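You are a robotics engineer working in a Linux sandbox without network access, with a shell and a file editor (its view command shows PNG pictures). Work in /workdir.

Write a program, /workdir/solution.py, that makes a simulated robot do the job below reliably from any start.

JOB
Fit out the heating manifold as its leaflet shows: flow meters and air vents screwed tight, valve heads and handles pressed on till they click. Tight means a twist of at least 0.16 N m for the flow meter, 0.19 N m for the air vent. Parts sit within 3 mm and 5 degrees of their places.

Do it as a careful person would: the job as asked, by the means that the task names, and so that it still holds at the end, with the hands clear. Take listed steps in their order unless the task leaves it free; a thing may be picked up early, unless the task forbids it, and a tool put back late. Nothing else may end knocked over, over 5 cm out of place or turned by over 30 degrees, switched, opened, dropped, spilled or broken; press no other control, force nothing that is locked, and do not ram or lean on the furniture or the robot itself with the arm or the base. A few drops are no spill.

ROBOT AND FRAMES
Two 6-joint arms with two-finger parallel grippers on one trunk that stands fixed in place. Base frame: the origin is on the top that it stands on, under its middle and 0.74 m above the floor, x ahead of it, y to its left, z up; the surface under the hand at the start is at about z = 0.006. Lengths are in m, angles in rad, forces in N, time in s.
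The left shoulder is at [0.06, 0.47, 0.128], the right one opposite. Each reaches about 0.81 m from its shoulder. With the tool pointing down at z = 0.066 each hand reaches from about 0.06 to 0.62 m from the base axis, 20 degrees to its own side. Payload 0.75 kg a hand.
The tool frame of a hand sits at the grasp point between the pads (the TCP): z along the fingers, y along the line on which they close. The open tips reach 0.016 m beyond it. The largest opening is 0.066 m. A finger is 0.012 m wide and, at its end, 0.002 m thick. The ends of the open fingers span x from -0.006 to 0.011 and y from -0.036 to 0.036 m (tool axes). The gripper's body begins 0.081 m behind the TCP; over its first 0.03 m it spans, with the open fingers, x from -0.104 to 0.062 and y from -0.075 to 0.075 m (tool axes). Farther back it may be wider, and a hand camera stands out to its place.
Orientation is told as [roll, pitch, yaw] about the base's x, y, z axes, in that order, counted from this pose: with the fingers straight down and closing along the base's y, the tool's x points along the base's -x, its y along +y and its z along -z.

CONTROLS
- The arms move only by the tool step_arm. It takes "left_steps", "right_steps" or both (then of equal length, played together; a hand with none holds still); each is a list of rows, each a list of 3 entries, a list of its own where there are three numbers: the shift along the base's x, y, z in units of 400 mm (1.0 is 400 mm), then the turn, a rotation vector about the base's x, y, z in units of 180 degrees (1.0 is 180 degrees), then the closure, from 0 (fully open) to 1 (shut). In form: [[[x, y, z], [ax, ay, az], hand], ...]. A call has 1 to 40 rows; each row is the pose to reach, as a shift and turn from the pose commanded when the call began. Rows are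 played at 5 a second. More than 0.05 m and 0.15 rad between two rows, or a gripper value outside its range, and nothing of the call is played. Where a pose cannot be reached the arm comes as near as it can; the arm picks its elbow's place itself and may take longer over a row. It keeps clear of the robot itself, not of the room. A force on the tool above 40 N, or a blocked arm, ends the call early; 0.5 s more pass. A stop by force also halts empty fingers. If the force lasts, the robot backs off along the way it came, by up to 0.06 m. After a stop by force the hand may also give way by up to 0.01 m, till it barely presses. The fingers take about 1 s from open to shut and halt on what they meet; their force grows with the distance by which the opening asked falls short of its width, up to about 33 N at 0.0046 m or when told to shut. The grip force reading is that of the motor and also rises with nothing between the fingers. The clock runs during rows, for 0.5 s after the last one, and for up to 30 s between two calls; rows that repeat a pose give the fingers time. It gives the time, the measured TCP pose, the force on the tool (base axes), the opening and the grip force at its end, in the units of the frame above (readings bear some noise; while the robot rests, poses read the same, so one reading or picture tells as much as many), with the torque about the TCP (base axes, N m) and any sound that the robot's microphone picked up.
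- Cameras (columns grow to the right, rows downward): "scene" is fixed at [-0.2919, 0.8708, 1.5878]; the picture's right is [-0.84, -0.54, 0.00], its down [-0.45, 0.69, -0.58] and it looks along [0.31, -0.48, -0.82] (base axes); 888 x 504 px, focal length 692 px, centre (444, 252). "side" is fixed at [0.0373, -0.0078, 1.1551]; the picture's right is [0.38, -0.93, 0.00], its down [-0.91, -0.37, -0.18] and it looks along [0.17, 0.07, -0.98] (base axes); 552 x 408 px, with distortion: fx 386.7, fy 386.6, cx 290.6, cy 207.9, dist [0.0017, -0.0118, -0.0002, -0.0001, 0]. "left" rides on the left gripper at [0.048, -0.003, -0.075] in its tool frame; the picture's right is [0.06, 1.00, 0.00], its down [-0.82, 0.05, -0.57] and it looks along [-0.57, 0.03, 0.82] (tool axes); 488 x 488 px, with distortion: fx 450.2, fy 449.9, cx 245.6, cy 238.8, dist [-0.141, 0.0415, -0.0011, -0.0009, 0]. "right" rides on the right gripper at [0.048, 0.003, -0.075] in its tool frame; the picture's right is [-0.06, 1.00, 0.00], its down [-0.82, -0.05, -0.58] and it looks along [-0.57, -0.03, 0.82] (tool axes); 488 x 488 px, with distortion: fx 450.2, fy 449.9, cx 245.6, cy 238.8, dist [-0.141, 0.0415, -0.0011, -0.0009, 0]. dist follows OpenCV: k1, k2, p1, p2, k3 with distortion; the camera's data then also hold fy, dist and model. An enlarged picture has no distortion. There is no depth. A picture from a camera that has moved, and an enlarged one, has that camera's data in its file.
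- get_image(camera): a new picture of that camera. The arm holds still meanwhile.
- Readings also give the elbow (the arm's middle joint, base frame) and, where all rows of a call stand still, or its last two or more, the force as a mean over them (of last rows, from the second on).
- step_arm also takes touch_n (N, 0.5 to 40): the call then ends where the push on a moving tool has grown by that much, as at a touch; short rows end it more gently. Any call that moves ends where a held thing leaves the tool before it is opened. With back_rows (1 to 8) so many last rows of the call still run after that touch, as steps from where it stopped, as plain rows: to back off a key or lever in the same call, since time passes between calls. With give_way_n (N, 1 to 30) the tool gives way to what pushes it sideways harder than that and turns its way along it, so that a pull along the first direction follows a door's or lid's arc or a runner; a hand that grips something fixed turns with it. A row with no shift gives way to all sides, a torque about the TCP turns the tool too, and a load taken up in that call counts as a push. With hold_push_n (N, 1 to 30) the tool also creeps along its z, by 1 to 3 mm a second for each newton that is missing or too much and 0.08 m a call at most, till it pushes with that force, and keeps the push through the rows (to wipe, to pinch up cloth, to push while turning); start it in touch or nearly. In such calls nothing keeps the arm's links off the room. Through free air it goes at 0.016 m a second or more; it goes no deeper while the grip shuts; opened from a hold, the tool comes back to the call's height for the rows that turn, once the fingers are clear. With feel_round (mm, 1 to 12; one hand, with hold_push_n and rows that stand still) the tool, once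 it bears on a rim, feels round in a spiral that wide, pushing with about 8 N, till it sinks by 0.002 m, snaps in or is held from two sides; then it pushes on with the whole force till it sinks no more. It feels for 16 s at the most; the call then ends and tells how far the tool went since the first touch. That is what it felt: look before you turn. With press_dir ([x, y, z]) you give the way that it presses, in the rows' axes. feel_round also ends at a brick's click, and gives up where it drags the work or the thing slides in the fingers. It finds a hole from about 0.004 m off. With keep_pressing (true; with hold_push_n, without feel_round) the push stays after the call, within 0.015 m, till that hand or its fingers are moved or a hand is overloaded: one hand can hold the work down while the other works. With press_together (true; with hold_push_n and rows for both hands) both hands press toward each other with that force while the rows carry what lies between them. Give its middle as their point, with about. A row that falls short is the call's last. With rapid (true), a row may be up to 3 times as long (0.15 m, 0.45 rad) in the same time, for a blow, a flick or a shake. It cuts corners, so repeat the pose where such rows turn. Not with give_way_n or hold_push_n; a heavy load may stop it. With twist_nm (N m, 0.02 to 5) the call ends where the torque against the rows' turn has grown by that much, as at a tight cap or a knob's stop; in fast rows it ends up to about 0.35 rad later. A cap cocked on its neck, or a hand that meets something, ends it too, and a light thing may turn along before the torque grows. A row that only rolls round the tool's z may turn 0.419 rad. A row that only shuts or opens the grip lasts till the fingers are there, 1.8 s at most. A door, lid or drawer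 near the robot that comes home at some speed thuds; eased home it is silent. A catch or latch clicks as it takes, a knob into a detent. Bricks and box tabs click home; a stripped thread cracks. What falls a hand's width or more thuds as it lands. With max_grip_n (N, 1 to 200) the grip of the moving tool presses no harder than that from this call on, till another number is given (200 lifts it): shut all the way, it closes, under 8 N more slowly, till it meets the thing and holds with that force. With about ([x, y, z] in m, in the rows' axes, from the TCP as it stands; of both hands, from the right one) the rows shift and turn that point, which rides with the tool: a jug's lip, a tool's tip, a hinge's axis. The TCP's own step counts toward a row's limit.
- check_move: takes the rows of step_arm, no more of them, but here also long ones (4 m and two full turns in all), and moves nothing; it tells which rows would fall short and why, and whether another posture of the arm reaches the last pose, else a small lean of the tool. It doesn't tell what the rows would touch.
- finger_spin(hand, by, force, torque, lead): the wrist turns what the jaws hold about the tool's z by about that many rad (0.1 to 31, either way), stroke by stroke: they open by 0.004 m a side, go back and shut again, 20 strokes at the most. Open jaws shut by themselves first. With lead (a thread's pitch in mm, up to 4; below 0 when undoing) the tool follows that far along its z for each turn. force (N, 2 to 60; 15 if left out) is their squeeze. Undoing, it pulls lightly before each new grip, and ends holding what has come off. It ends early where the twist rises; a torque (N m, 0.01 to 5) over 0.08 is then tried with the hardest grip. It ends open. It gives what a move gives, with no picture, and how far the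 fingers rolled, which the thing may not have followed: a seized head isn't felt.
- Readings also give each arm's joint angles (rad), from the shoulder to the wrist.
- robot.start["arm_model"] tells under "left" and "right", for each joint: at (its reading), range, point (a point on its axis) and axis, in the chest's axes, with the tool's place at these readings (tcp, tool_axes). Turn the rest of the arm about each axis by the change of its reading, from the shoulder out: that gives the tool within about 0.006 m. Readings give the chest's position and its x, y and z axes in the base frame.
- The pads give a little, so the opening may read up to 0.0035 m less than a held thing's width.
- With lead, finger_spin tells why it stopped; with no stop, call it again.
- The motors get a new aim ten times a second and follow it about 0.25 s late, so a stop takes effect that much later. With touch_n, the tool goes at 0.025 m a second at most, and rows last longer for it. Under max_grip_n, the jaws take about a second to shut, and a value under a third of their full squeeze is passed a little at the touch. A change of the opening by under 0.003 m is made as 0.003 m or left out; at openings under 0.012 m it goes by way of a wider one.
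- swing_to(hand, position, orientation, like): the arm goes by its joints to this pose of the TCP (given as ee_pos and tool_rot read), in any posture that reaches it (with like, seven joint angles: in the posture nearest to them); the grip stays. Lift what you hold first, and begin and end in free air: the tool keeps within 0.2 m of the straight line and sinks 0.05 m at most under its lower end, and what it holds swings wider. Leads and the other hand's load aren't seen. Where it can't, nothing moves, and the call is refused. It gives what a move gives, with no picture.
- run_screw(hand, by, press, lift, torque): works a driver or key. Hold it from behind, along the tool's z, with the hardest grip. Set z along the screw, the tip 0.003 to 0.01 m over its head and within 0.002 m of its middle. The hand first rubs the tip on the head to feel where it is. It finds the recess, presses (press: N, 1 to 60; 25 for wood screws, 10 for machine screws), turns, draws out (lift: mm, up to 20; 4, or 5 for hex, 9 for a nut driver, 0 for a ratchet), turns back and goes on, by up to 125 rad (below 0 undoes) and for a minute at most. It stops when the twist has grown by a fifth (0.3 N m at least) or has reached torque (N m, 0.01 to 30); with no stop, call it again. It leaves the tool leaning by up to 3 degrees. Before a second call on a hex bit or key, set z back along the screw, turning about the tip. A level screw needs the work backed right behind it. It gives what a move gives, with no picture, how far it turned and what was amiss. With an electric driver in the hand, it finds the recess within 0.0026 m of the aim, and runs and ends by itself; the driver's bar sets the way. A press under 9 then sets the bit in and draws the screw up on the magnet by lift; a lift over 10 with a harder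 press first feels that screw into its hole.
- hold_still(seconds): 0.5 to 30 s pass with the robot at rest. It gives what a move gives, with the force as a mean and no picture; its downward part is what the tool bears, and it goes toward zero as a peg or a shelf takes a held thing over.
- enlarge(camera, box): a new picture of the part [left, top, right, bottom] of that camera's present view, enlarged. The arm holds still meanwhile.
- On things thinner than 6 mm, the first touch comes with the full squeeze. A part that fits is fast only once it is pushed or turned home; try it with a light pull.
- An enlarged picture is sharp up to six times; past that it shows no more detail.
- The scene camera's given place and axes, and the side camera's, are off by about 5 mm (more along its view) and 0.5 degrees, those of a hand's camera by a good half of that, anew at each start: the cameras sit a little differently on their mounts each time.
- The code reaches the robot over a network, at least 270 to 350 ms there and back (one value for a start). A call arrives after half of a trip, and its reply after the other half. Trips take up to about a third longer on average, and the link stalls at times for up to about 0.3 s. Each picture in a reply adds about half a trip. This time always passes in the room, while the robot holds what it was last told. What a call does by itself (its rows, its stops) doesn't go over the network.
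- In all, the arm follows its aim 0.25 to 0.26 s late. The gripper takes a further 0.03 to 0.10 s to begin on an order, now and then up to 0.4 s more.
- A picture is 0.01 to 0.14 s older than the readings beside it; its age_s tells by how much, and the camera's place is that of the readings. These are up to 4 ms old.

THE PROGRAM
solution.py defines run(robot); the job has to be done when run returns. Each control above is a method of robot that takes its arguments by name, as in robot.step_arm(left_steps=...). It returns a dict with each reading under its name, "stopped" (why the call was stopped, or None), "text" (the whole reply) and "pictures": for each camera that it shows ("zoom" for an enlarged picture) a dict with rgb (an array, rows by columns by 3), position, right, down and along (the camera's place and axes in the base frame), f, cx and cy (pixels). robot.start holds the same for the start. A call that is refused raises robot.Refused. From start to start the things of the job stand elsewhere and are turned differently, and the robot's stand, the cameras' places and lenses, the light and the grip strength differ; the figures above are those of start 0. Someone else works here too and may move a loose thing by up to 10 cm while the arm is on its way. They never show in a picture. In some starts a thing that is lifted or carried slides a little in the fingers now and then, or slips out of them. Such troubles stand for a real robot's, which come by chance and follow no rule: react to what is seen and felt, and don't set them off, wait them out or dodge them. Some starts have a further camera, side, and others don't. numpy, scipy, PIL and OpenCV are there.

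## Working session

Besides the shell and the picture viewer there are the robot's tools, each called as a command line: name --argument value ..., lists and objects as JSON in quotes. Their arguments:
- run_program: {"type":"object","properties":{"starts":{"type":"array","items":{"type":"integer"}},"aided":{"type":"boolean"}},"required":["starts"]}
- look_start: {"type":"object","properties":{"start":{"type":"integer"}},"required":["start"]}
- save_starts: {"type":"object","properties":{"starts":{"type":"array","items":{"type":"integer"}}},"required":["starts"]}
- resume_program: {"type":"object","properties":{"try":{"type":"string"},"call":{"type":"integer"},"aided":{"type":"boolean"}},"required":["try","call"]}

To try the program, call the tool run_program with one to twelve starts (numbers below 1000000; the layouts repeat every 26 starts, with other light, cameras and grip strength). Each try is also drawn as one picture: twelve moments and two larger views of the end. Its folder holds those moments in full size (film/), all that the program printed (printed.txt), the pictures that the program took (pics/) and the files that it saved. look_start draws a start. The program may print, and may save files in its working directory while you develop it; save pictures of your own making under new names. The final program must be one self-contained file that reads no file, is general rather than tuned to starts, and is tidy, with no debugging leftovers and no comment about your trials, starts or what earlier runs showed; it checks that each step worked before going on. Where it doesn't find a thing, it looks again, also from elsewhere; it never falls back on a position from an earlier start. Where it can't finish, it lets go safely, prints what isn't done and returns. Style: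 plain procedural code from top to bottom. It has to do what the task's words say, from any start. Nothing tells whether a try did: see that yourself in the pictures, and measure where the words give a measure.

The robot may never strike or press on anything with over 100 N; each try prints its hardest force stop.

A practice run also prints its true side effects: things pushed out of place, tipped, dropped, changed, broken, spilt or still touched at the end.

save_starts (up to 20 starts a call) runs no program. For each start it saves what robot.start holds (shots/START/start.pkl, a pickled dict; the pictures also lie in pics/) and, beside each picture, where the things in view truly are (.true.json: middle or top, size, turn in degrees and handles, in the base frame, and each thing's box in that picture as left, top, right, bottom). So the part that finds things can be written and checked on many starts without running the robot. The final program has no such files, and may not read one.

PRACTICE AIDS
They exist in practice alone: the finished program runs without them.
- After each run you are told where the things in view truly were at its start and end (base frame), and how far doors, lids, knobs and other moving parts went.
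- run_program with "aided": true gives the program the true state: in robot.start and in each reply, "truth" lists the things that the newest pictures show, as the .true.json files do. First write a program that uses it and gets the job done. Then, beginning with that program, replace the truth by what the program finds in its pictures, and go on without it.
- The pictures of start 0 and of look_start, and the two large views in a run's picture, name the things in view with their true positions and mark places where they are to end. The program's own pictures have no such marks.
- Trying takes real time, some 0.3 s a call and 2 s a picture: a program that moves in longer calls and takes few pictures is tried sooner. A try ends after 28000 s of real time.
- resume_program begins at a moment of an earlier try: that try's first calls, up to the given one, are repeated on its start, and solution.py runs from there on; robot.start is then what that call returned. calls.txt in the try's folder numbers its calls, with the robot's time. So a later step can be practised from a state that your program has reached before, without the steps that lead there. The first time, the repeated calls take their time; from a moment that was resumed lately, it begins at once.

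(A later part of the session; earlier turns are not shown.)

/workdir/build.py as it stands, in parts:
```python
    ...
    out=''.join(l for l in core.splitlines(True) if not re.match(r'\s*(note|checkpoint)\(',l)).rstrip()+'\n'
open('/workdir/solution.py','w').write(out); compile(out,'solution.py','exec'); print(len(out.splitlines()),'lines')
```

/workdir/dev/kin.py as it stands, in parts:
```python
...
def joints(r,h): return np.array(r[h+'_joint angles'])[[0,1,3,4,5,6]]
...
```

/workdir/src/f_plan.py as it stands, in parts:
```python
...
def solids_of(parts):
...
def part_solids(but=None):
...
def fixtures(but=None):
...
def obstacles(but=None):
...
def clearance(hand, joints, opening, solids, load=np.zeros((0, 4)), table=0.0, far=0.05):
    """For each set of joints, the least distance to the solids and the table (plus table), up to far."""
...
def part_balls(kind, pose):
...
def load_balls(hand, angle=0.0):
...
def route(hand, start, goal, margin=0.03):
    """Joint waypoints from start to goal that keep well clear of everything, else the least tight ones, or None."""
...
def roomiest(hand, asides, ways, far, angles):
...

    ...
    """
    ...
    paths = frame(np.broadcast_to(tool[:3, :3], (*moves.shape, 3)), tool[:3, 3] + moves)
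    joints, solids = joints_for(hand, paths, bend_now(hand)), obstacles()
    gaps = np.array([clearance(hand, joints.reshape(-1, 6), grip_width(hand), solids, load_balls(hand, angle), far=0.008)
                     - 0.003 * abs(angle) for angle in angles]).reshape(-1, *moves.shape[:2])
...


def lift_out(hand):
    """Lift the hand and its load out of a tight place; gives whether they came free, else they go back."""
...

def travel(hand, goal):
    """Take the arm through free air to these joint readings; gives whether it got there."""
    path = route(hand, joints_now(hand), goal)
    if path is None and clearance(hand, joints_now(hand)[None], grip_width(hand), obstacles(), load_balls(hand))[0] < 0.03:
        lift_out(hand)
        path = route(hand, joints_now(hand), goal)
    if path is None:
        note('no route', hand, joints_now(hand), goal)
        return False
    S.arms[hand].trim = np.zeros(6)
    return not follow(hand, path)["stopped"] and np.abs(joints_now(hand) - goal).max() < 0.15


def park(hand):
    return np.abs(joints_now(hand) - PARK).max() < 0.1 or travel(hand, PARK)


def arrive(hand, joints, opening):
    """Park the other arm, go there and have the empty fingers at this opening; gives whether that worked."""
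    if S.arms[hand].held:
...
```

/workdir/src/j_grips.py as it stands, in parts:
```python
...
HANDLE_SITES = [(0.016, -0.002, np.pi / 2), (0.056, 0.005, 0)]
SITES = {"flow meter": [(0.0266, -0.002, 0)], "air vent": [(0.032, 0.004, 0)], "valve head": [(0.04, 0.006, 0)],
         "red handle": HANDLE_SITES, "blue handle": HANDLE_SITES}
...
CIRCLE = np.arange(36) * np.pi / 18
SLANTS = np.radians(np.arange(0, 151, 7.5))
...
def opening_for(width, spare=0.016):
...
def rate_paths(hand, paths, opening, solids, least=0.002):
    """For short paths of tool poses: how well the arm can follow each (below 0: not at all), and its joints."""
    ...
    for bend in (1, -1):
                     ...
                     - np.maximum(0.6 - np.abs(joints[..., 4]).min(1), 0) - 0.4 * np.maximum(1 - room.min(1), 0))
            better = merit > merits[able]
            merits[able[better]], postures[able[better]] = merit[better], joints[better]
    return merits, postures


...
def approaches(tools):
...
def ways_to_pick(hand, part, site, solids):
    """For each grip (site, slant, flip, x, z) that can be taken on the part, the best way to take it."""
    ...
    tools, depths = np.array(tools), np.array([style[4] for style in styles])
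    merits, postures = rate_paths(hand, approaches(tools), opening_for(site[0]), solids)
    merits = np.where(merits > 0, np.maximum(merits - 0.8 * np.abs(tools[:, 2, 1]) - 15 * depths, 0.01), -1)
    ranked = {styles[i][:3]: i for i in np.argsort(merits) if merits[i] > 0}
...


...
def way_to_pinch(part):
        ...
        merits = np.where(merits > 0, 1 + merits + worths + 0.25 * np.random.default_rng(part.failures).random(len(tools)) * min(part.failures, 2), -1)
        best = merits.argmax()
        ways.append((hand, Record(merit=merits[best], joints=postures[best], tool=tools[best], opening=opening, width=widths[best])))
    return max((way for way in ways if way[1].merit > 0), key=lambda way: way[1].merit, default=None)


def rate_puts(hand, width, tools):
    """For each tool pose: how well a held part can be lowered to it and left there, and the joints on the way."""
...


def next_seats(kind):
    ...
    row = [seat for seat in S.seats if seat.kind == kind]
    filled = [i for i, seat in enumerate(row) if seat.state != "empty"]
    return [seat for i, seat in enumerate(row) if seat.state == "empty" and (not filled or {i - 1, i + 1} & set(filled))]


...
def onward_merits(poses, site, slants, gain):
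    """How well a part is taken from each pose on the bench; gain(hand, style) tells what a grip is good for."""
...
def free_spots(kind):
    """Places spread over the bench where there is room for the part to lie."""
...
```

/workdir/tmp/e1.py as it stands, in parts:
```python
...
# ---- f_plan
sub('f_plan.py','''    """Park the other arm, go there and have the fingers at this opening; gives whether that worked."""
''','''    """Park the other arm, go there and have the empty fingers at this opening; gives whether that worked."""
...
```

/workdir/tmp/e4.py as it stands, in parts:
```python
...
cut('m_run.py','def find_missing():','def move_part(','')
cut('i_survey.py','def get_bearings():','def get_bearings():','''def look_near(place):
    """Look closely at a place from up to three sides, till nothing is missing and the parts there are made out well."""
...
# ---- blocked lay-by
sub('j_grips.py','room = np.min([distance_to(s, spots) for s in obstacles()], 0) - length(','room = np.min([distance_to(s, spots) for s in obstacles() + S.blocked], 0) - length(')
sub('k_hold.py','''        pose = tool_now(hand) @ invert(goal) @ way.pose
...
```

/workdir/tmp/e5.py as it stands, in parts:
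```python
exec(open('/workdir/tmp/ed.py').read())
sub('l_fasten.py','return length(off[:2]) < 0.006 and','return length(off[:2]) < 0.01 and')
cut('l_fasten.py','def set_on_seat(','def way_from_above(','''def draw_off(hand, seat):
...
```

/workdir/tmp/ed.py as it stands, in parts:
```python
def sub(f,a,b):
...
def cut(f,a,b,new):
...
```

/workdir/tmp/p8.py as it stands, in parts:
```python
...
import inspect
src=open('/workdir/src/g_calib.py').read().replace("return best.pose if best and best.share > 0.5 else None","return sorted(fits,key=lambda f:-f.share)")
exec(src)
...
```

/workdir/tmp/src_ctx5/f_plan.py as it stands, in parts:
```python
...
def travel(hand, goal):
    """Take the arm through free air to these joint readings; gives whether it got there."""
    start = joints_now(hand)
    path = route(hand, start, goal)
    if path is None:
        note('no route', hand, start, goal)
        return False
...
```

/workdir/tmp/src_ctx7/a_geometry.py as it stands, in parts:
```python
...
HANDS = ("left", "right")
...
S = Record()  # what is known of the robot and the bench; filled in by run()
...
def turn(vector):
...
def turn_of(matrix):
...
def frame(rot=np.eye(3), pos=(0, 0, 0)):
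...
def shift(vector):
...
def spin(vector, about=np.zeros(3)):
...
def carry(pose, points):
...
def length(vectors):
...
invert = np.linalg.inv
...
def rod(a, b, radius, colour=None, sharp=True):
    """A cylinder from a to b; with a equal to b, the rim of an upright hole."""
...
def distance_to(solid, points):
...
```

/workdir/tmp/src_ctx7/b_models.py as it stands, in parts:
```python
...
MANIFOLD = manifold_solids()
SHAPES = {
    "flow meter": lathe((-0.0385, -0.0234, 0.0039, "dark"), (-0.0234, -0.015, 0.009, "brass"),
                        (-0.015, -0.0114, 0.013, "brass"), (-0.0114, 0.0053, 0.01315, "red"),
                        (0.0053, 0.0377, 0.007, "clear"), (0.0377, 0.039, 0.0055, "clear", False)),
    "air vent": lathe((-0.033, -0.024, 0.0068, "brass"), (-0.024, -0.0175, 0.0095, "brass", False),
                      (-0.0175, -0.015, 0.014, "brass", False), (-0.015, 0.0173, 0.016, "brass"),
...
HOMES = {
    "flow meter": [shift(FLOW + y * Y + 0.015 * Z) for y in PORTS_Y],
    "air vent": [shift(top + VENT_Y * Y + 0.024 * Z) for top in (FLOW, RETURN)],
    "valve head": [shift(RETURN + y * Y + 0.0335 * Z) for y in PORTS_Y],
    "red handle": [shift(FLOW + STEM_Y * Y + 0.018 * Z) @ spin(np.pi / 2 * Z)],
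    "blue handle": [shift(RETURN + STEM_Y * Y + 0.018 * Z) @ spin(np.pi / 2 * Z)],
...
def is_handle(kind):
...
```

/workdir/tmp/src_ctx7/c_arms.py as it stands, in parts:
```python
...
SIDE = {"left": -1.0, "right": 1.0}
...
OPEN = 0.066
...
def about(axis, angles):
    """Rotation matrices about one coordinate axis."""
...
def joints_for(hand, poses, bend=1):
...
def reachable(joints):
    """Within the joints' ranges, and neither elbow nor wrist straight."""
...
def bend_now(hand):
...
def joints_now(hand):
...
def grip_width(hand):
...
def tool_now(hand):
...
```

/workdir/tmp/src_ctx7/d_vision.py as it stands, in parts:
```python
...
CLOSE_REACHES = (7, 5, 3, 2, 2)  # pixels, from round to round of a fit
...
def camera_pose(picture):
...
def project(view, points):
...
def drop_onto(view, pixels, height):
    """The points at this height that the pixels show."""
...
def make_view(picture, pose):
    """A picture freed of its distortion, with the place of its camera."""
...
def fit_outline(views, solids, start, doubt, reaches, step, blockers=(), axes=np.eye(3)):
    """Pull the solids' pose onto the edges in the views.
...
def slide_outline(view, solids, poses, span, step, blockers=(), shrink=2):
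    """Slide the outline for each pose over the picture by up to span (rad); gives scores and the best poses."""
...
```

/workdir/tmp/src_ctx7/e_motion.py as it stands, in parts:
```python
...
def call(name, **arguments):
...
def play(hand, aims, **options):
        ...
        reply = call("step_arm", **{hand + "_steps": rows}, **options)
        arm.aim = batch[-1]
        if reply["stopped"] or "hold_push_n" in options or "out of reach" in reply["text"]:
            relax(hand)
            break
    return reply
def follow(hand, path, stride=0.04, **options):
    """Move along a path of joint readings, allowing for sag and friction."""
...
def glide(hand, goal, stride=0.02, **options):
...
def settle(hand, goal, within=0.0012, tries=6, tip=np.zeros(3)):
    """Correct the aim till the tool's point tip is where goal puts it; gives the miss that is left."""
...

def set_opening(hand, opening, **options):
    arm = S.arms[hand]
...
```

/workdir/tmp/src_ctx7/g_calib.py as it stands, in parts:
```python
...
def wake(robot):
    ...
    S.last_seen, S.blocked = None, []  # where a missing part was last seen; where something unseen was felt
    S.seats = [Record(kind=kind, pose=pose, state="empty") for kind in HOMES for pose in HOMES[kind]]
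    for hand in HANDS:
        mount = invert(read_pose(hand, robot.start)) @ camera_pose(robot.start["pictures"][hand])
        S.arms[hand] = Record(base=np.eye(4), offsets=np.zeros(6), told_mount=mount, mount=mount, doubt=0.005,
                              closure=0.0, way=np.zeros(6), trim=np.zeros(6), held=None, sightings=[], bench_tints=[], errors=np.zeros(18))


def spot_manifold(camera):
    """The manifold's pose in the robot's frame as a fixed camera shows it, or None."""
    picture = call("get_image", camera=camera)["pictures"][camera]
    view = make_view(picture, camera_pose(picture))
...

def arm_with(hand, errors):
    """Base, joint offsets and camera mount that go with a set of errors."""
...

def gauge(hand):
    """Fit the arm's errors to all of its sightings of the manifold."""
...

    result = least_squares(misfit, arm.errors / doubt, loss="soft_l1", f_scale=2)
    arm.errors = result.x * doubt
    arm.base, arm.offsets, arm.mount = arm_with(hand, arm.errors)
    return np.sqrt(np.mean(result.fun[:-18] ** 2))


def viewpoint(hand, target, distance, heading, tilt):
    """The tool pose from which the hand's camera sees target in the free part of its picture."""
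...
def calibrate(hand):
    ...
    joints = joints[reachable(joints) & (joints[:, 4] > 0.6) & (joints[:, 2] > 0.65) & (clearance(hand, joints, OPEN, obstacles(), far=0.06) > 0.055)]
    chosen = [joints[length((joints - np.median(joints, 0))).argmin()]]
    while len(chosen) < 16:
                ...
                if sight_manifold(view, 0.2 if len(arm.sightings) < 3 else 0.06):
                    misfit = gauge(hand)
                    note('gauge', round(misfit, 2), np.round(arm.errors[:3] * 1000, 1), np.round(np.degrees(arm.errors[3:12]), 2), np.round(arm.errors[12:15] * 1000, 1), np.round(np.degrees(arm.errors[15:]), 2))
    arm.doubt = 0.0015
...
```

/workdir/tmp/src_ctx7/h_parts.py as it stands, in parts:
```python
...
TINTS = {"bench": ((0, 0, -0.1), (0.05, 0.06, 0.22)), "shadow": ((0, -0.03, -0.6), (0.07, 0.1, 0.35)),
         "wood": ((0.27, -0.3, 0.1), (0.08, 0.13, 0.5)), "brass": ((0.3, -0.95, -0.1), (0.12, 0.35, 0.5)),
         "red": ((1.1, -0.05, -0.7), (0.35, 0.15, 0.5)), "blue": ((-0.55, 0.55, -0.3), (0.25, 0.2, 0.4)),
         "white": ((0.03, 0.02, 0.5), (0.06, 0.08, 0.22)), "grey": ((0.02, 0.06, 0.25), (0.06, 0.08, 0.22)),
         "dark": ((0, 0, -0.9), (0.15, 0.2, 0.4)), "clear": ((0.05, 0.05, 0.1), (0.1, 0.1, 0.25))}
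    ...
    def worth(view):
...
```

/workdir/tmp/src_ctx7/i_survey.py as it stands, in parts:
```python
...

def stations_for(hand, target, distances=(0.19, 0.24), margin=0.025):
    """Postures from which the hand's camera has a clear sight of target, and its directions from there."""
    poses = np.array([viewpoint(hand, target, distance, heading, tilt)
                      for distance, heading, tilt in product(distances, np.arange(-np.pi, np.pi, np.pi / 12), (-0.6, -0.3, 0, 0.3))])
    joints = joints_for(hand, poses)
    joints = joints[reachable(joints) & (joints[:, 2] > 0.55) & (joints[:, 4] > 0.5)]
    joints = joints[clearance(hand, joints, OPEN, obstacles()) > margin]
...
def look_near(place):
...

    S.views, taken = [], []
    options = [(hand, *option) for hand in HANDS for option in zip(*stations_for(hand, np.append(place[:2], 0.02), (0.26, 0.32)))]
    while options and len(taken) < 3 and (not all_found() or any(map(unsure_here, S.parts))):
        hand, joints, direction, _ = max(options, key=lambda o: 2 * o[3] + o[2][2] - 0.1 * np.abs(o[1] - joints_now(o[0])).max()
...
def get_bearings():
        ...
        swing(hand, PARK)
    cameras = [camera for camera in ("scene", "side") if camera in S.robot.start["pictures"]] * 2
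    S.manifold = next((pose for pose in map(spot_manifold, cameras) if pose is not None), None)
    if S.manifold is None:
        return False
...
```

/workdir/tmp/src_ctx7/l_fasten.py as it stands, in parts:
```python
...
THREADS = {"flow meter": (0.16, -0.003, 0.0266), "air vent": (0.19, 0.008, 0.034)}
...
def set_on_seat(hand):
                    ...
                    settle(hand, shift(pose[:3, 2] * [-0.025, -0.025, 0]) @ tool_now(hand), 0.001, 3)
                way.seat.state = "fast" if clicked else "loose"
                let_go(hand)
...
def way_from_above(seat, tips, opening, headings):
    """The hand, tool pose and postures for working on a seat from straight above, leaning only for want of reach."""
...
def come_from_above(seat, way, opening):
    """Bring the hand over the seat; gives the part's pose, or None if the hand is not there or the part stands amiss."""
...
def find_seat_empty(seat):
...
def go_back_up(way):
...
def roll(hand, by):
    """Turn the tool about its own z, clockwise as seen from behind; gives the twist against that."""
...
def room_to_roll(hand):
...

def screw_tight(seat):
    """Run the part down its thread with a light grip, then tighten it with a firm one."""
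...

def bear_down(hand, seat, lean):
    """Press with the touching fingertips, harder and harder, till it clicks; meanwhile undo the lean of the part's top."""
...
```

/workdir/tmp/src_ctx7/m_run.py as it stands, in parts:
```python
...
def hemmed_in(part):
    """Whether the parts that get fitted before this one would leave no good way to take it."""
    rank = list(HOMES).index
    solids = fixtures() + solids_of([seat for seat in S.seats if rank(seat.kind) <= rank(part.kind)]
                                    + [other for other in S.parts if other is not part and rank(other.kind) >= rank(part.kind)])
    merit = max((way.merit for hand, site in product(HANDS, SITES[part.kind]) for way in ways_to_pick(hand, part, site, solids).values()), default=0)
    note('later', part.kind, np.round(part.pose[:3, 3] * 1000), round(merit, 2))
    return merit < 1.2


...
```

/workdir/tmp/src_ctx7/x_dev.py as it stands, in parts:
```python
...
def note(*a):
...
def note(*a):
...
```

```bash
cd /workdir && python3 - <<'E'
exec(open('/workdir/tmp/ed.py').read())
# poses the robot would not go to are avoided from then on
sub('e_motion.py','''        arm.aim = batch[-1]
        if reply["stopped"]''','''        arm.aim = batch[-1]
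        if "out of reach" in reply["text"]:
            arm.barred.append(tool_now(hand))
        if reply["stopped"]''')
sub('j_grips.py','''            better = merit > merits[able]
''','''            for pose in S.arms[hand].barred:
                merit -= 0.7 * (np.abs((paths[able] - pose) * [0.1, 0.1, 0.1, 1]).max((2, 3)).min(1) < 0.025)
            better = merit > merits[able]
''')
sub('g_calib.py','''        S.arms[hand] = Record(base=np.eye(4), offsets=np.zeros(6), told_mount=mount, mount=mount, doubt=0.005,
                              closure=0.0, way=np.zeros(6), trim=np.zeros(6), held=None, sightings=[], bench_tints=[], errors=np.zeros(18))
''','''        S.arms[hand] = Record(
            base=np.eye(4), offsets=np.zeros(6), mount=mount, told_mount=mount,  # where the arm and its camera are
            sightings=[], errors=np.zeros(18), doubt=0.005,  # what it has been gauged from, and how well
            way=np.zeros(6), trim=np.zeros(6),  # how each joint last moved; the correction to its aim
            barred=[],  # tool poses beyond which the robot would not go
            closure=0.0, held=None, bench_tints=[])
''')
# a second go where the arm fell short
cut('f_plan.py','def travel(','def park(','''def travel(hand, goal):
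    """Take the arm through free air to these joint readings; gives whether it got there."""
    for _ in range(2):
        path = route(hand, joints_now(hand), goal)
        if path is None and clearance(hand, joints_now(hand)[None], grip_width(hand), obstacles(), load_balls(hand))[0] < 0.03:
            lift_out(hand)
            path = route(hand, joints_now(hand), goal)
        if path is None:
            note('no route', hand, joints_now(hand), goal)
            return False
        S.arms[hand].trim = np.zeros(6)
        if follow(hand, path)["stopped"]:
            return False
        if np.abs(joints_now(hand) - goal).max() < 0.15:
            return True
    return False


''')
# manifold: best of several looks
cut('g_calib.py','def spot_manifold(','def arm_with(','''def manifold_fits(picture):
    """Fits of the manifold, in the robot's frame, to the picture of a fixed camera."""
    view, fits = make_view(picture, camera_pose(picture)), []
    guesses = [frame(turn(yaw * Z), (x, y, 0))
               for x, y, yaw in product((0.28, 0.38), np.arange(-0.2, 0.31, 0.1), np.arange(-0.15, 0.16, 0.05))]
    for _, pose in slide_outline(view, MANIFOLD, guesses, 0.07 / view.pose[2, 3], 0.01, shrink=1)[:4]:
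        start = frame(turn(turn_of(pose)[2] * Z), drop_onto(view, project(view, pose[:3, 3]), 0))
        fits.append(fit_outline([view], MANIFOLD, start, [0.02, 0.02, 1e-4, 0.01, 0.01, 0.05], (3, 2, 2), 0.006))
    return fits


def spot_manifold():
    """The manifold's rough pose in the robot's frame, from the fixed camera that shows it best, or None."""
    best, first = Record(pose=None, share=0.35), S.robot.start["pictures"]
    for fresh, camera in product((True, False), ("scene", "side")):
        if camera in first and best.share < 0.6:
            picture = (call("get_image", camera=camera)["pictures"] if fresh else first)[camera]
            best = max([best] + manifold_fits(picture), key=lambda fit: fit.share)
    return best.pose


''')
sub('i_survey.py','''    cameras = [camera for camera in ("scene", "side") if camera in S.robot.start["pictures"]] * 2
    S.manifold = next((pose for pose in map(spot_manifold, cameras) if pose is not None), None)
''','''    S.manifold = spot_manifold()
''')
sub('g_calib.py','''    result = least_squares(misfit, arm.errors / doubt, loss="soft_l1", f_scale=2)
    arm.errors = result.x * doubt
    arm.base, arm.offsets, arm.mount = arm_with(hand, arm.errors)
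    return np.sqrt(np.mean(result.fun[:-18] ** 2))
''','''    arm.errors = least_squares(misfit, arm.errors / doubt, loss="soft_l1", f_scale=2).x * doubt
    arm.base, arm.offsets, arm.mount = arm_with(hand, arm.errors)
''')
sub('g_calib.py',"misfit = gauge(hand)","gauge(hand)")
sub('g_calib.py',"note('gauge', round(misfit, 2), ","note('gauge', ")
# screwing: a rise of the twist counts only once the part has run down its thread
sub('g_calib.py','pose=pose, state="empty")','pose=pose, state="empty", turned=0.0)')
sub('l_fasten.py','''way.seat.state = "fast" if clicked else "loose"''','''way.seat.state, way.seat.turned = "fast" if clicked else "loose", 0.0''')
cut('l_fasten.py','def screw_tight(','def bear_down(','''def run_down(seat, way, opening):
    """Stroke by stroke, run the part down its thread with a light grip, then tighten it with a firm one."""
    hand, (needed, _, width) = way.hand, THREADS[seat.kind]
    twist, friction, firm = 0.0, None, False
    for _ in range(7):
        set_opening(hand, opening)
        roll(hand, room_to_roll(hand) - 5.2)
        settle(hand, way.tool @ spin(turn_of(invert(way.tool) @ tool_now(hand))[2] * Z), 0.0012, 4)
        set_opening(hand, 0, max_grip_n=200 if firm else 14)
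        if grip_width(hand) < 0.005:
            find_seat_empty(seat)
        if abs(grip_width(hand) - width) > 0.006:
            return
        while room_to_roll(hand) > 0.3:
            step = np.clip((1.8 * needed - twist) / 0.7, 0.05, 0.4) if firm else 0.8 if friction is None else 2.6
            step = min(step, room_to_roll(hand))
            reading = roll(hand, step)
            friction = min(reading, 0.1) if friction is None else friction
            seat.turned, twist = seat.turned + step, reading - friction
            note('twist', round(seat.turned, 1), round(reading, 3), round(twist, 3), firm, np.round(tool_now(hand)[:3, 3] * 1000, 1), grip_width(hand))
            if twist > 1.6 * needed:
                if seat.turned > 0.6 * THREAD_RUN:
                    seat.state = "fast"
                else:  # it binds before it is down
                    roll(hand, -0.4)
                    seat.turned -= 0.4
                return
            if not firm and (twist > 0.07 or seat.turned > 0.8 * THREAD_RUN):
                firm = True
                set_opening(hand, 0, max_grip_n=200)


def screw_tight(seat):
    """Take the part that stands on the seat from above and screw it in."""
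    _, height, width = THREADS[seat.kind]
    opening, tips = width + 0.007, seat.pose[:3, 3] + (height + 0.001) * Z
    ways = way_from_above(seat, tips, opening, CIRCLE)
    way = max(ways, key=lambda way: way.merit - 0.03 * SIDE[way.hand] * way.joints[1, 5], default=None)
    if not way or come_from_above(seat, way, opening + 0.008) is None:
        return
    note('screw', way.hand, round(way.merit, 2), np.round(way.joints[1], 2))
    glide(way.hand, shift(0.012 * Z) @ way.tool, 0.008)
    settle(way.hand, shift(0.012 * Z) @ way.tool, 0.0015, 3)
    glide(way.hand, way.tool, 0.004)
    run_down(seat, way, opening)
    set_opening(way.hand, opening + 0.004, max_grip_n=200)
    go_back_up(way)


''')
sub('l_fasten.py','''TOP = {''','''THREAD_RUN = 6 * np.pi  # about how far they turn till they are down
# For pressed parts: the height of the top above the part's middle.
TOP = {''')
E
grep -n "def settle" -A3 src/e_motion.py | head -3; grep -n "settle(" src/*.py | grep -E "=.*settle|if .*settle|return settle"; grep -n "" src/[a-w]_*.py | awk -F: '{l=$0; sub(/^[^:]*:[^:]*:/,"",l); if (length(l)>120 && l !~ /^ *note\(/) print}'
```

```text
96:def settle(hand, goal, within=0.0012, tries=6, tip=np.zeros(3)):
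97-    """Correct the aim till the tool's point tip is where goal puts it; gives the miss that is left."""
98-    arm, wanted = S.arms[hand], joints_for(hand, goal, bend_now(hand))
src/a_geometry.py:112:        ring = np.vstack([np.linspace(a, b, 1 + int(length(b - a) / step), False) for a, b in zip(low, np.roll(low, -1, 0))])
src/a_geometry.py:172:            graze = np.arctan2(e[1], e[0]) + np.array([-1, 1]) * np.arccos(solid.radius / max(length(e[:2]), solid.radius))
src/b_models.py:35:    wing = [(0.0093, -0.0088), (0.0246, -0.0056), (0.0281, -0.0015), (0.0276, 0.0113), (0.0224, 0.013), (0.0093, 0.0037)]
src/b_models.py:37:    return [box((-0.0093, 0.0093), (-0.0078, 0.0078), (-0.013, 0.004), colour), rod(0.004 * Z, 0.0052 * Z, 0.0036, "grey")] + wings
src/b_models.py:47:                      (0.0173, 0.0238, 0.017, "brass"), (0.0238, 0.0251, 0.0158, "brass"), (0.0251, 0.033, 0.0044, "dark")),
src/c_arms.py:20:                + [(0.052, 0, -0.083, 0.016), (-0.008, 0, -0.118, 0.036), (-0.003, 0, -0.16, 0.033), (0, 0, -0.2, 0.04)])
src/d_vision.py:157:        u, v = np.moveaxis(np.clip(project(view, points + shifts[:, None]) / 2 + 0.25, 0, len(maps[0]) - 1).astype(int), -1, 0)
src/e_motion.py:101:        miss = max(length((carry(pose, tip) - carry(goal, tip)) * [1, 1, 0.5]), 0.06 * length(turn_of(invert(goal) @ pose)))
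src/f_plan.py:72:    points = [np.linspace(rim[:, 0], rim[:, 1], 2 + int(s.half / 0.005)).reshape(-1, 3) for s, rim in zip(SHAPES[kind], rims)]
src/f_plan.py:124:    gaps = np.array([clearance(hand, joints.reshape(-1, 6), grip_width(hand), solids, load_balls(hand, angle), far=0.008)
src/f_plan.py:135:    ways = [unit(np.array([x, y, 1]) - back * tool[:3, 2]) for back, x, y in product((0, 0.6, 3), (0, -0.3, 0.3), (0, -0.3, 0.3))]
src/f_plan.py:157:        if path is None and clearance(hand, joints_now(hand)[None], grip_width(hand), obstacles(), load_balls(hand))[0] < 0.03:
src/g_calib.py:61:    S.arms[view.hand].sightings.append((view.joints, invert(view.pose) @ fit.pose, np.linalg.cholesky(invert(spread)).T))
src/g_calib.py:69:    doubt = np.array([0.02, 0.02, 0.004, 0.004, 0.004, 0.02, 0.002, 0.015, 0.015, 0.05, 0.05, 0.06] + [0.003] * 3 + [0.005] * 3)
src/g_calib.py:91:    poses = np.array([viewpoint(hand, np.array([0, y, 0.06]), distance, np.arctan2(y - foot[1], -foot[0]) + heading, tilt)
src/g_calib.py:95:    joints = joints[reachable(joints) & (joints[:, 4] > 0.6) & (joints[:, 2] > 0.65) & (clearance(hand, joints, OPEN, obstacles(), far=0.06) > 0.055)]
src/h_parts.py:50:    view.odds = np.array([np.clip(np.log((chance[name] + 0.1) / ground), -2, 3) * view.open for name in TINTS], np.float16)
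src/h_parts.py:91:    steps = np.unique(np.round(np.linspace(-1, 1, 15) * span * view.f / length(pose[:3, 3] - view.pose[:3, 3]) / 2).astype(int))
src/h_parts.py:123:    doubt = np.array([0.006, 0.006, 0.0015, 0.04, 0.04, 0.15]) * ([1, 1, 4, 3, 3, 1] if propped and len(views) > 1 else 1)
src/h_parts.py:159:    return fit.share > (0.35 if fit.odds > 0.8 else 0.55) and fit.odds > -0.3 and fit.area > (4 if is_handle(fit.kind) else 8)
src/h_parts.py:175:        if all(distance_to(s, point) > 0.012 for s in part_solids()) and all(t != tint or length(p - point) > 0.015 for t, p in tried):
src/i_survey.py:24:    for swing_angle, reach, tilt, roll in product(np.linspace(-0.1, 1.28, 9), (0.2, 0.29, 0.38, 0.46), (-0.45, -0.1, 0.3),
src/i_survey.py:75:                      for distance, heading, tilt in product(distances, np.arange(-np.pi, np.pi, np.pi / 12), (-0.6, -0.3, 0, 0.3))])
src/i_survey.py:91:    options = [(hand, *option) for hand in HANDS for option in zip(*stations_for(hand, np.append(place[:2], 0.02), (0.26, 0.32)))]
src/i_survey.py:93:        hand, joints, direction, _ = max(options, key=lambda o: 2 * o[3] + o[2][2] - 0.1 * np.abs(o[1] - joints_now(o[0])).max()
src/j_grips.py:40:            gaps = clearance(hand, joints.reshape(-1, 6), opening, solids, table=0.008, far=0.01).reshape(len(able), -1).min(1)
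src/j_grips.py:79:    return {styles[i]: Record(merit=merits[i], joints=postures[i], tool=tools[i], opening=opening_for(site[0]), width=site[0])
src/j_grips.py:100:        for i in np.nonzero((worth > -0.8) & (width > 0.005) & (span < 0.06) & (tips[:, 2] - 0.007 * abs(lean) > floor))[0]:
src/j_grips.py:113:        merits = np.where(merits > 0, 1 + merits + worths + 0.25 * np.random.default_rng(part.failures).random(len(tools)) * min(part.failures, 2), -1)
src/j_grips.py:115:        ways.append((hand, Record(merit=merits[best], joints=postures[best], tool=tools[best], opening=opening, width=widths[best])))
src/j_grips.py:129:    return [seat for i, seat in enumerate(row) if seat.state == "empty" and (not filled or {i - 1, i + 1} & set(filled))]
src/j_grips.py:168:    room = np.min([distance_to(s, spots) for s in obstacles() + S.blocked], 0) - length(part_balls(kind, np.eye(4))[:, :3]).max()
src/j_grips.py:181:    lying = np.array([frame(about(2, yaw) @ about(0, -np.pi / 2), spot) for spot in free_spots(kind) for yaw in CIRCLE[::3]])
src/j_grips.py:186:    return np.concatenate([lying, standing]), np.append(onward_merits(lying, HANDLE_SITES[1], SLANTS[5:7], lambda *_: 0.5),
src/j_grips.py:196:    merits = np.where(merits > 0, merits + onward + 0.3 - 0.5 * length(tools[:, :3, 3]) - 0.3 * (poses[:, 0, 3] > 0), -1)
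src/j_grips.py:198:    return Record(merit=merits[best], joints=postures[best], tool=tools[best], pose=poses[best]) if merits[best] > 0 else None
src/j_grips.py:206:        tools.append(shift((spot - carry(tool, part.grip[:3, 3])) * [1, 1, 0] - carry(tool, cloud)[:, 2].min() * Z) @ tool)
src/k_hold.py:10:    fingers = [box((-0.012, 0.014), sorted(side * (opening / 2 + np.array([0.002, 0.03]))), (-0.05, 0.016)) for side in (-1, 1)]
src/k_hold.py:14:    fit = max((fit_outline([view], SHAPES[kind], start, (0.003, 0.0007, 0.003, 0.015, 0.1, 0.015), CLOSE_REACHES, 0.0012,
src/k_hold.py:113:        goal = min(way.pose @ invert(turned_about_axis(part.kind, part.grip)), key=lambda tool: length(turn_of(tool @ invert(way.tool))))
src/k_hold.py:125:        part.pose = frame(about(2, turn_of(pose @ invert(way.pose))[2]) @ way.pose[:3, :3], (*pose[:2, 3], way.pose[2, 3]))
src/l_fasten.py:113:    leaning = np.array([perch_of(seat) @ spin(np.array([x, y, 0]), -0.015 * Z) for x, y in product((0, -0.12, 0.12), repeat=2)])
src/l_fasten.py:123:    """Bring the hand over the seat; gives the part's pose, or None if the hand is not there or the part stands amiss."""
src/l_fasten.py:206:    """Press with the touching fingertips, harder and harder, till it clicks; meanwhile undo the lean of the part's top."""
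src/m_run.py:19:                                    + [other for other in S.parts if other is not part and rank(other.kind) >= rank(part.kind)])
src/m_run.py:20:    merit = max((way.merit for hand, site in product(HANDS, SITES[part.kind]) for way in ways_to_pick(hand, part, site, solids).values()), default=0)
```

```bash
cd /workdir && python3 - <<'E'
exec(open('/workdir/tmp/ed.py').read())
sub('a_geometry.py','''        ring = np.vstack([np.linspace(a, b, 1 + int(length(b - a) / step), False) for a, b in zip(low, np.roll(low, -1, 0))])
''','''        ring = np.vstack([np.linspace(a, b, 1 + int(length(b - a) / step), False)
                          for a, b in zip(low, np.roll(low, -1, 0))])
''')
sub('a_geometry.py','''            graze = np.arctan2(e[1], e[0]) + np.array([-1, 1]) * np.arccos(solid.radius / max(length(e[:2]), solid.radius))
''','''            spread = np.arccos(solid.radius / max(length(e[:2]), solid.radius))
            graze = np.arctan2(e[1], e[0]) + np.array([-spread, spread])
''')
sub('b_models.py','''(0.0276, 0.0113), (0.0224, 0.013), (0.0093, 0.0037)]''','''(0.0276, 0.0113), (0.0224, 0.013),
            (0.0093, 0.0037)]''')
sub('b_models.py','''colour), rod(0.004 * Z, 0.0052 * Z, 0.0036, "grey")] + wings''','''colour),
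            rod(0.004 * Z, 0.0052 * Z, 0.0036, "grey")] + wings''')
sub('b_models.py','''(0.0238, 0.0251, 0.0158, "brass"), (0.0251''','''(0.0238, 0.0251, 0.0158, "brass"),
                      (0.0251''')
sub('c_arms.py','''(-0.003, 0, -0.16, 0.033), (0, 0, -0.2, 0.04)])''','''(-0.003, 0, -0.16, 0.033),
                   (0, 0, -0.2, 0.04)])''')
sub('d_vision.py','''        u, v = np.moveaxis(np.clip(project(view, points + shifts[:, None]) / 2 + 0.25, 0, len(maps[0]) - 1).astype(int), -1, 0)
''','''        pixels = np.clip(project(view, points + shifts[:, None]) / 2 + 0.25, 0, len(maps[0]) - 1)
        u, v = np.moveaxis(pixels.astype(int), -1, 0)
''')
cut('e_motion.py','def settle(','def set_opening(','''def settle(hand, goal, within, tries, tip=np.zeros(3)):
    """Correct the aim till the tool's point tip is where goal puts it."""
    arm, wanted = S.arms[hand], joints_for(hand, goal, bend_now(hand))
    for _ in range(tries):
        pose = tool_now(hand)
        miss = length((carry(pose, tip) - carry(goal, tip)) * [1, 1, 0.5])
        if max(miss, 0.06 * length(turn_of(invert(goal) @ pose))) < within:
            return
        error = np.clip(wanted - joints_now(hand), -0.03, 0.03)
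        arm.trim = np.clip(arm.trim + 0.8 * error, -0.04, 0.04)
        follow(hand, [wanted - error, wanted])


''')
sub('f_plan.py','''.reshape(-1, 3) for s, rim in zip(SHAPES[kind], rims)]''','''.reshape(-1, 3)
              for s, rim in zip(SHAPES[kind], rims)]''')
sub('f_plan.py','''    joints, solids = joints_for(hand, paths, bend_now(hand)), obstacles()
    gaps = np.array([clearance(hand, joints.reshape(-1, 6), grip_width(hand), solids,''','''    joints, opening, solids = joints_for(hand, paths, bend_now(hand)), grip_width(hand), obstacles()
    gaps = np.array([clearance(hand, joints.reshape(-1, 6), opening, solids,''')
sub('f_plan.py','''- back * tool[:3, 2]) for back, x, y''','''- back * tool[:3, 2])
            for back, x, y''')
sub('f_plan.py','''        path = route(hand, joints_now(hand), goal)
        if path is None and clearance(hand, joints_now(hand)[None], grip_width(hand), obstacles(), load_balls(hand))[0] < 0.03:
''','''        start = joints_now(hand)
        path = route(hand, start, goal)
        if path is None and clearance(hand, start[None], grip_width(hand), obstacles(), load_balls(hand))[0] < 0.03:
''')
sub('g_calib.py','''    S.arms[view.hand].sightings.append((view.joints, invert(view.pose) @ fit.pose, np.linalg.cholesky(invert(spread)).T))
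''','''    weights = np.linalg.cholesky(invert(spread)).T
    S.arms[view.hand].sightings.append((view.joints, invert(view.pose) @ fit.pose, weights))
''')
sub('g_calib.py','''    doubt = np.array([0.02, 0.02, 0.004, 0.004, 0.004, 0.02, 0.002, 0.015, 0.015, 0.05, 0.05, 0.06] + [0.003] * 3 + [0.005] * 3)
''','''    doubt = np.array([0.02, 0.02, 0.004, 0.004, 0.004, 0.02,  # base
                      0.002, 0.015, 0.015, 0.05, 0.05, 0.06,  # joints
                      0.003, 0.003, 0.003, 0.005, 0.005, 0.005])  # camera
''')
cut('g_calib.py','    poses = np.array([viewpoint(hand, np.array([0, y, 0.06])','    chosen = [joints','''    stations = product((-0.19, -0.1, 0, 0.09), (0.22, 0.3, 0.36), np.linspace(-1.8, 1.8, 9), (-0.45, -0.1, 0.25))
    poses = [viewpoint(hand, np.array([0, y, 0.06]), distance, np.arctan2(y - foot[1], -foot[0]) + heading, tilt)
             for y, distance, heading, tilt in stations]
    joints = joints_for(hand, np.array(poses))
    joints = joints[reachable(joints) & (joints[:, 4] > 0.6) & (joints[:, 2] > 0.65)]
    joints = joints[clearance(hand, joints, OPEN, obstacles(), far=0.06) > 0.055]
''')
sub('h_parts.py','''* view.open for name in TINTS], np.float16)''','''* view.open
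                          for name in TINTS], np.float16)''')
sub('h_parts.py','''    steps = np.unique(np.round(np.linspace(-1, 1, 15) * span * view.f / length(pose[:3, 3] - view.pose[:3, 3]) / 2).astype(int))
''','''    reach = span * view.f / length(pose[:3, 3] - view.pose[:3, 3]) / 2
    steps = np.unique(np.round(np.linspace(-reach, reach, 15)).astype(int))
''')
sub('h_parts.py','''    doubt = np.array([0.006, 0.006, 0.0015, 0.04, 0.04, 0.15]) * ([1, 1, 4, 3, 3, 1] if propped and len(views) > 1 else 1)
''','''    height, lean = (0.006, 0.12) if propped and len(views) > 1 else (0.0015, 0.04)
    doubt = (0.006, 0.006, height, lean, lean, 0.15)
''')
sub('h_parts.py','''    return fit.share > (0.35 if fit.odds > 0.8 else 0.55) and fit.odds > -0.3 and fit.area > (4 if is_handle(fit.kind) else 8)
''','''    return (fit.share > (0.35 if fit.odds > 0.8 else 0.55) and fit.odds > -0.3
            and fit.area > (4 if is_handle(fit.kind) else 8))
''')
sub('h_parts.py','''        if all(distance_to(s, point) > 0.012 for s in part_solids()) and all(t != tint or length(p - point) > 0.015 for t, p in tried):
''','''        if (all(distance_to(s, point) > 0.012 for s in part_solids())
                and all(t != tint or length(p - point) > 0.015 for t, p in tried)):
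''')
sub('i_survey.py','''(0.2, 0.29, 0.38, 0.46), (-0.45, -0.1, 0.3),
                                                  (-2.8''','''(0.2, 0.29, 0.38, 0.46),
                                                  (-0.45, -0.1, 0.3), (-2.8''')
sub('i_survey.py','''    poses = np.array([viewpoint(hand, target, distance, heading, tilt)
                      for distance, heading, tilt in product(distances, np.arange(-np.pi, np.pi, np.pi / 12), (-0.6, -0.3, 0, 0.3))])
    joints = joints_for(hand, poses)
''','''    stations = product(distances, np.arange(-np.pi, np.pi, np.pi / 12), (-0.6, -0.3, 0, 0.3))
    joints = joints_for(hand, np.array([viewpoint(hand, target, *station) for station in stations]))
''')
sub('i_survey.py','''def stations_for(hand, target, distances=(0.19, 0.24), margin=0.025):
    """Postures from which the hand's camera has a clear sight of target, and its directions from there."""''','''def stations_for(hand, target, distances, margin=0.025):
    """Postures from which the hand's camera sees target, the directions from target to it, and how clear it sees."""''')
sub('i_survey.py','''    S.views, taken = [], []
    options = [(hand, *option) for hand in HANDS for option in zip(*stations_for(hand, np.append(place[:2], 0.02), (0.26, 0.32)))]
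''','''    def worth(hand, joints, direction, sight):
        far = np.abs(joints - joints_now(hand)).max()
        return 2 * sight + direction[2] - 0.1 * far - sum(direction @ other for other in taken)

    S.views, taken, target = [], [], np.append(place[:2], 0.02)
    options = [(hand, *option) for hand in HANDS for option in zip(*stations_for(hand, target, (0.26, 0.32)))]
''')
sub('i_survey.py','''key=lambda o: 2 * o[3] + o[2][2] - 0.1 * np.abs(o[1] - joints_now(o[0])).max()
                                         - sum(o[2] @ other for other in taken))''','''key=lambda option: worth(*option))''')
sub('j_grips.py','''table=0.008, far=0.01).reshape(len(able), -1).min(1)
''','''table=0.008, far=0.01)
            gaps = gaps.reshape(len(able), -1).min(1)
''')
sub('j_grips.py','''    merits, postures = rate_paths(hand, approaches(tools), opening_for(site[0]), solids)
''','''    width, opening = site[0], opening_for(site[0])
    merits, postures = rate_paths(hand, approaches(tools), opening, solids)
''')
sub('j_grips.py','''opening=opening_for(site[0]), width=site[0])''','''opening=opening, width=width)''')
sub('j_grips.py','''        for i in np.nonzero((worth > -0.8) & (width > 0.005) & (span < 0.06) & (tips[:, 2] - 0.007 * abs(lean) > floor))[0]:
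''','''        usable = (worth > -0.8) & (width > 0.005) & (span < 0.06) & (tips[:, 2] - 0.007 * abs(lean) > floor)
        for i in np.nonzero(usable)[0]:
''')
cut('j_grips.py','        merits = np.where(merits > 0, 1 + merits + worths','def rate_puts','''        variety = 0.25 * min(part.failures, 2) * np.random.default_rng(part.failures).random(len(tools))
        merits = np.where(merits > 0, 1 + merits + worths + variety, -1)
        i = merits.argmax()
        ways.append((hand, Record(merit=merits[i], joints=postures[i], tool=tools[i], opening=opening, width=widths[i])))
    return max((way for way in ways if way[1].merit > 0), key=lambda way: way[1].merit, default=None)


''')
sub('j_grips.py','''        i = merits.argmax()
        ways.append((hand, Record(merit=merits[i], joints=postures[i], tool=tools[i], opening=opening, width=widths[i])))
''','''        best = merits.argmax()
        ways.append((hand, Record(merit=merits[best], joints=postures[best], tool=tools[best], opening=opening,
                                  width=widths[best])))
''')
sub('j_grips.py','''    filled = [i for i, seat in enumerate(row) if seat.state != "empty"]
    return [seat for i, seat in enumerate(row) if seat.state == "empty" and (not filled or {i - 1, i + 1} & set(filled))]
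''','''    filled = {i for i, seat in enumerate(row) if seat.state != "empty"}
    return [seat for i, seat in enumerate(row) if i not in filled and (not filled or {i - 1, i + 1} & filled)]
''')
sub('j_grips.py','''    room = np.min([distance_to(s, spots) for s in obstacles() + S.blocked], 0) - length(part_balls(kind, np.eye(4))[:, :3]).max()
''','''    size = length(part_balls(kind, np.eye(4))[:, :3]).max()
    room = np.min([distance_to(s, spots) for s in obstacles() + S.blocked], 0) - size
''')
sub('j_grips.py','''about(0, -np.pi / 2), spot) for spot in free_spots(kind)''','''about(0, -np.pi / 2), spot)
                      for spot in free_spots(kind)''')
sub('j_grips.py','''    return np.concatenate([lying, standing]), np.append(onward_merits(lying, HANDLE_SITES[1], SLANTS[5:7], lambda *_: 0.5),
                                                        onward_merits(standing, HANDLE_SITES[0], SLANTS[:3], seating))
''','''    merits = np.append(onward_merits(lying, HANDLE_SITES[1], SLANTS[5:7], lambda *_: 0.5),
                       onward_merits(standing, HANDLE_SITES[0], SLANTS[:3], seating))
    return np.concatenate([lying, standing]), merits
''')
sub('j_grips.py','''    merits = np.where(merits > 0, merits + onward + 0.3 - 0.5 * length(tools[:, :3, 3]) - 0.3 * (poses[:, 0, 3] > 0), -1)
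    best = merits.argmax()
    return Record(merit=merits[best], joints=postures[best], tool=tools[best], pose=poses[best]) if merits[best] > 0 else None
''','''    handy = 0.3 * (poses[:, 0, 3] <= 0) - 0.5 * length(tools[:, :3, 3])
    merits = np.where(merits > 0, merits + onward + handy, -1)
    best = merits.argmax()
    way = Record(merit=merits[best], joints=postures[best], tool=tools[best], pose=poses[best])
    return way if way.merit > 0 else None
''')
sub('j_grips.py','''        tools.append(shift((spot - carry(tool, part.grip[:3, 3])) * [1, 1, 0] - carry(tool, cloud)[:, 2].min() * Z) @ tool)
''','''        over_spot = (spot - carry(tool, part.grip[:3, 3])) * [1, 1, 0]
        tools.append(shift(over_spot - carry(tool, cloud)[:, 2].min() * Z) @ tool)
''')
sub('k_hold.py','''(-0.05, 0.016)) for side in (-1, 1)]''','''(-0.05, 0.016))
               for side in (-1, 1)]''')
sub('k_hold.py','''    fit = max((fit_outline([view], SHAPES[kind], start, (0.003, 0.0007, 0.003, 0.015, 0.1, 0.015), CLOSE_REACHES, 0.0012,
                           blockers, axes) for start in [view.tool @ grip] + starts), key=merit)
''','''    doubt = (0.003, 0.0007, 0.003, 0.015, 0.1, 0.015)
    fit = max((fit_outline([view], SHAPES[kind], start, doubt, CLOSE_REACHES, 0.0012, blockers, axes)
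               for start in [view.tool @ grip] + starts), key=merit)
''')
sub('k_hold.py','''part.grip)), key=lambda tool: length(turn_of(tool @ invert(way.tool))))''','''part.grip)),
                   key=lambda tool: length(turn_of(tool @ invert(way.tool))))''')
sub('k_hold.py','''        part.pose = frame(about(2, turn_of(pose @ invert(way.pose))[2]) @ way.pose[:3, :3], (*pose[:2, 3], way.pose[2, 3]))
''','''        yaw = turn_of(pose @ invert(way.pose))[2]
        part.pose = frame(about(2, yaw) @ way.pose[:3, :3], (*pose[:2, 3], way.pose[2, 3]))
''')
sub('l_fasten.py','''-0.015 * Z) for x, y in product((0, -0.12, 0.12), repeat=2)])''','''-0.015 * Z)
                        for x, y in product((0, -0.12, 0.12), repeat=2)])''')
sub('l_fasten.py','''gives the part's pose, or None if the hand is not there or the part stands amiss."""''','''gives the part's pose, or None if the hand is not there or the part is amiss."""''')
sub('l_fasten.py','''"""Press with the touching fingertips, harder and harder, till it clicks; meanwhile undo the lean of the part's top."""''','''"""Press with the touching fingertips, harder and harder, till it clicks; meanwhile undo the part's lean."""''')
cut('m_run.py','    rank = list(HOMES).index','    note(','''    rank = list(HOMES).index
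    fitted = [seat for seat in S.seats if rank(seat.kind) <= rank(part.kind)]
    waiting = [other for other in S.parts if other is not part and rank(other.kind) >= rank(part.kind)]
    solids = fixtures() + solids_of(fitted + waiting)
    merit = max((way.merit for hand, site in product(HANDS, SITES[part.kind])
                 for way in ways_to_pick(hand, part, site, solids).values()), default=0)
''')
E
cat > dev/lint.py <<'E'
import ast,re,collections
src=open('/workdir/solution.py').read(); tree=ast.parse(src)
for i,l in enumerate(src.split('\n'),1):
    if len(l)>120: print('long',i,len(l),l[:60])
    if l!=l.rstrip(): print('trailing',i)
loads=collections.Counter(n.id for n in ast.walk(tree) if isinstance(n,ast.Name) and isinstance(n.ctx,ast.Load))
tops=[]
for n in tree.body:
    if isinstance(n,ast.FunctionDef): tops.append(n.name)
    elif isinstance(n,ast.Assign): tops+=[t.id for x in n.targets for t in ast.walk(x) if isinstance(t,ast.Name)]
    elif isinstance(n,(ast.Import,ast.ImportFrom)): tops+=[a.asname or a.name for a in n.names]
print('unused top',[t for t in tops if not loads[t]],'twice',[t for t,c in collections.Counter(tops).items() if c>1])
import builtins
calls=collections.defaultdict(list)
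for n in ast.walk(tree):
    if isinstance(n,ast.Call) and isinstance(n.func,ast.Name): calls[n.func.id].append(n)
for f in (n for n in tree.body if isinstance(n,ast.FunctionDef)):
    st={n.id for n in ast.walk(f) if isinstance(n,ast.Name) and isinstance(n.ctx,ast.Store)}|{a.arg for a in ast.walk(f) if isinstance(a,ast.arg)}|{n.name for n in ast.walk(f) if isinstance(n,(ast.FunctionDef,ast.ExceptHandler)) and n is not f}
    ld={n.id for n in ast.walk(f) if isinstance(n,ast.Name) and isinstance(n.ctx,ast.Load)}
    if st-ld-{'_'}: print('unused in',f.name,st-ld-{'_'})
    if ld-st-set(tops)-set(dir(builtins)): print('undefined in',f.name,ld-st-set(tops)-set(dir(builtins)))
    if st&set(tops): print('shadows in',f.name,st&set(tops))
    names=[a.arg for a in f.args.args]
    for k,d in zip(names[len(names)-len(f.args.defaults):],f.args.defaults):
        given=[len(c.args)>names.index(k) or any(w.arg==k for w in c.keywords) or any(isinstance(a,ast.Starred) for a in c.args) for c in calls[f.name]]
        if given and (all(given) or not any(given)): print('default',f.name,k,'always given' if all(given) else 'never given')
attrs=collections.Counter(n.attr for n in ast.walk(tree) if isinstance(n,ast.Attribute) and isinstance(n.ctx,ast.Load))
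setattrs={n.attr for n in ast.walk(tree) if isinstance(n,ast.Attribute) and isinstance(n.ctx,ast.Store)}|{w.arg for c in calls['Record'] for w in c.keywords if w.arg}
print('attrs never read',[a for a in setattrs if not attrs[a]])
for f in (n for n in tree.body if isinstance(n,ast.FunctionDef)):
    rets=[r for r in ast.walk(f) if isinstance(r,ast.Return) and r.value is not None]
    bare=[n.value for n in ast.walk(tree) if isinstance(n,ast.Expr) and isinstance(n.value,ast.Call) and getattr(n.value.func,'id','')==f.name]
    if rets and bare and len(bare)==loads[f.name]: print('result never used',f.name)
E
python3 build.py && python3 dev/lint.py
```

```text
2012 lines
unused top ['run'] twice []
shadows in spin {'about'}
default prism colour always given
default box sharp never given
default surface_of step never given
default finger_points count never given
default paint grow always given
unused in likely_poses {'score'}
unused in relax {None}
shadows in follow {'travel'}
default pointing heading always given
default arm_balls load always given
default between step never given
default raised inward always given
default route margin never given
shadows in sight_manifold {'roll'}
default slide_tints span always given
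default views_of most never given
shadows in survey_stations {'roll'}
default choose_pick direct always given
attrs never read []
result never used set_opening
result never used gauge
result never used look_near
result never used set_on_seat
result never used bear_down
```

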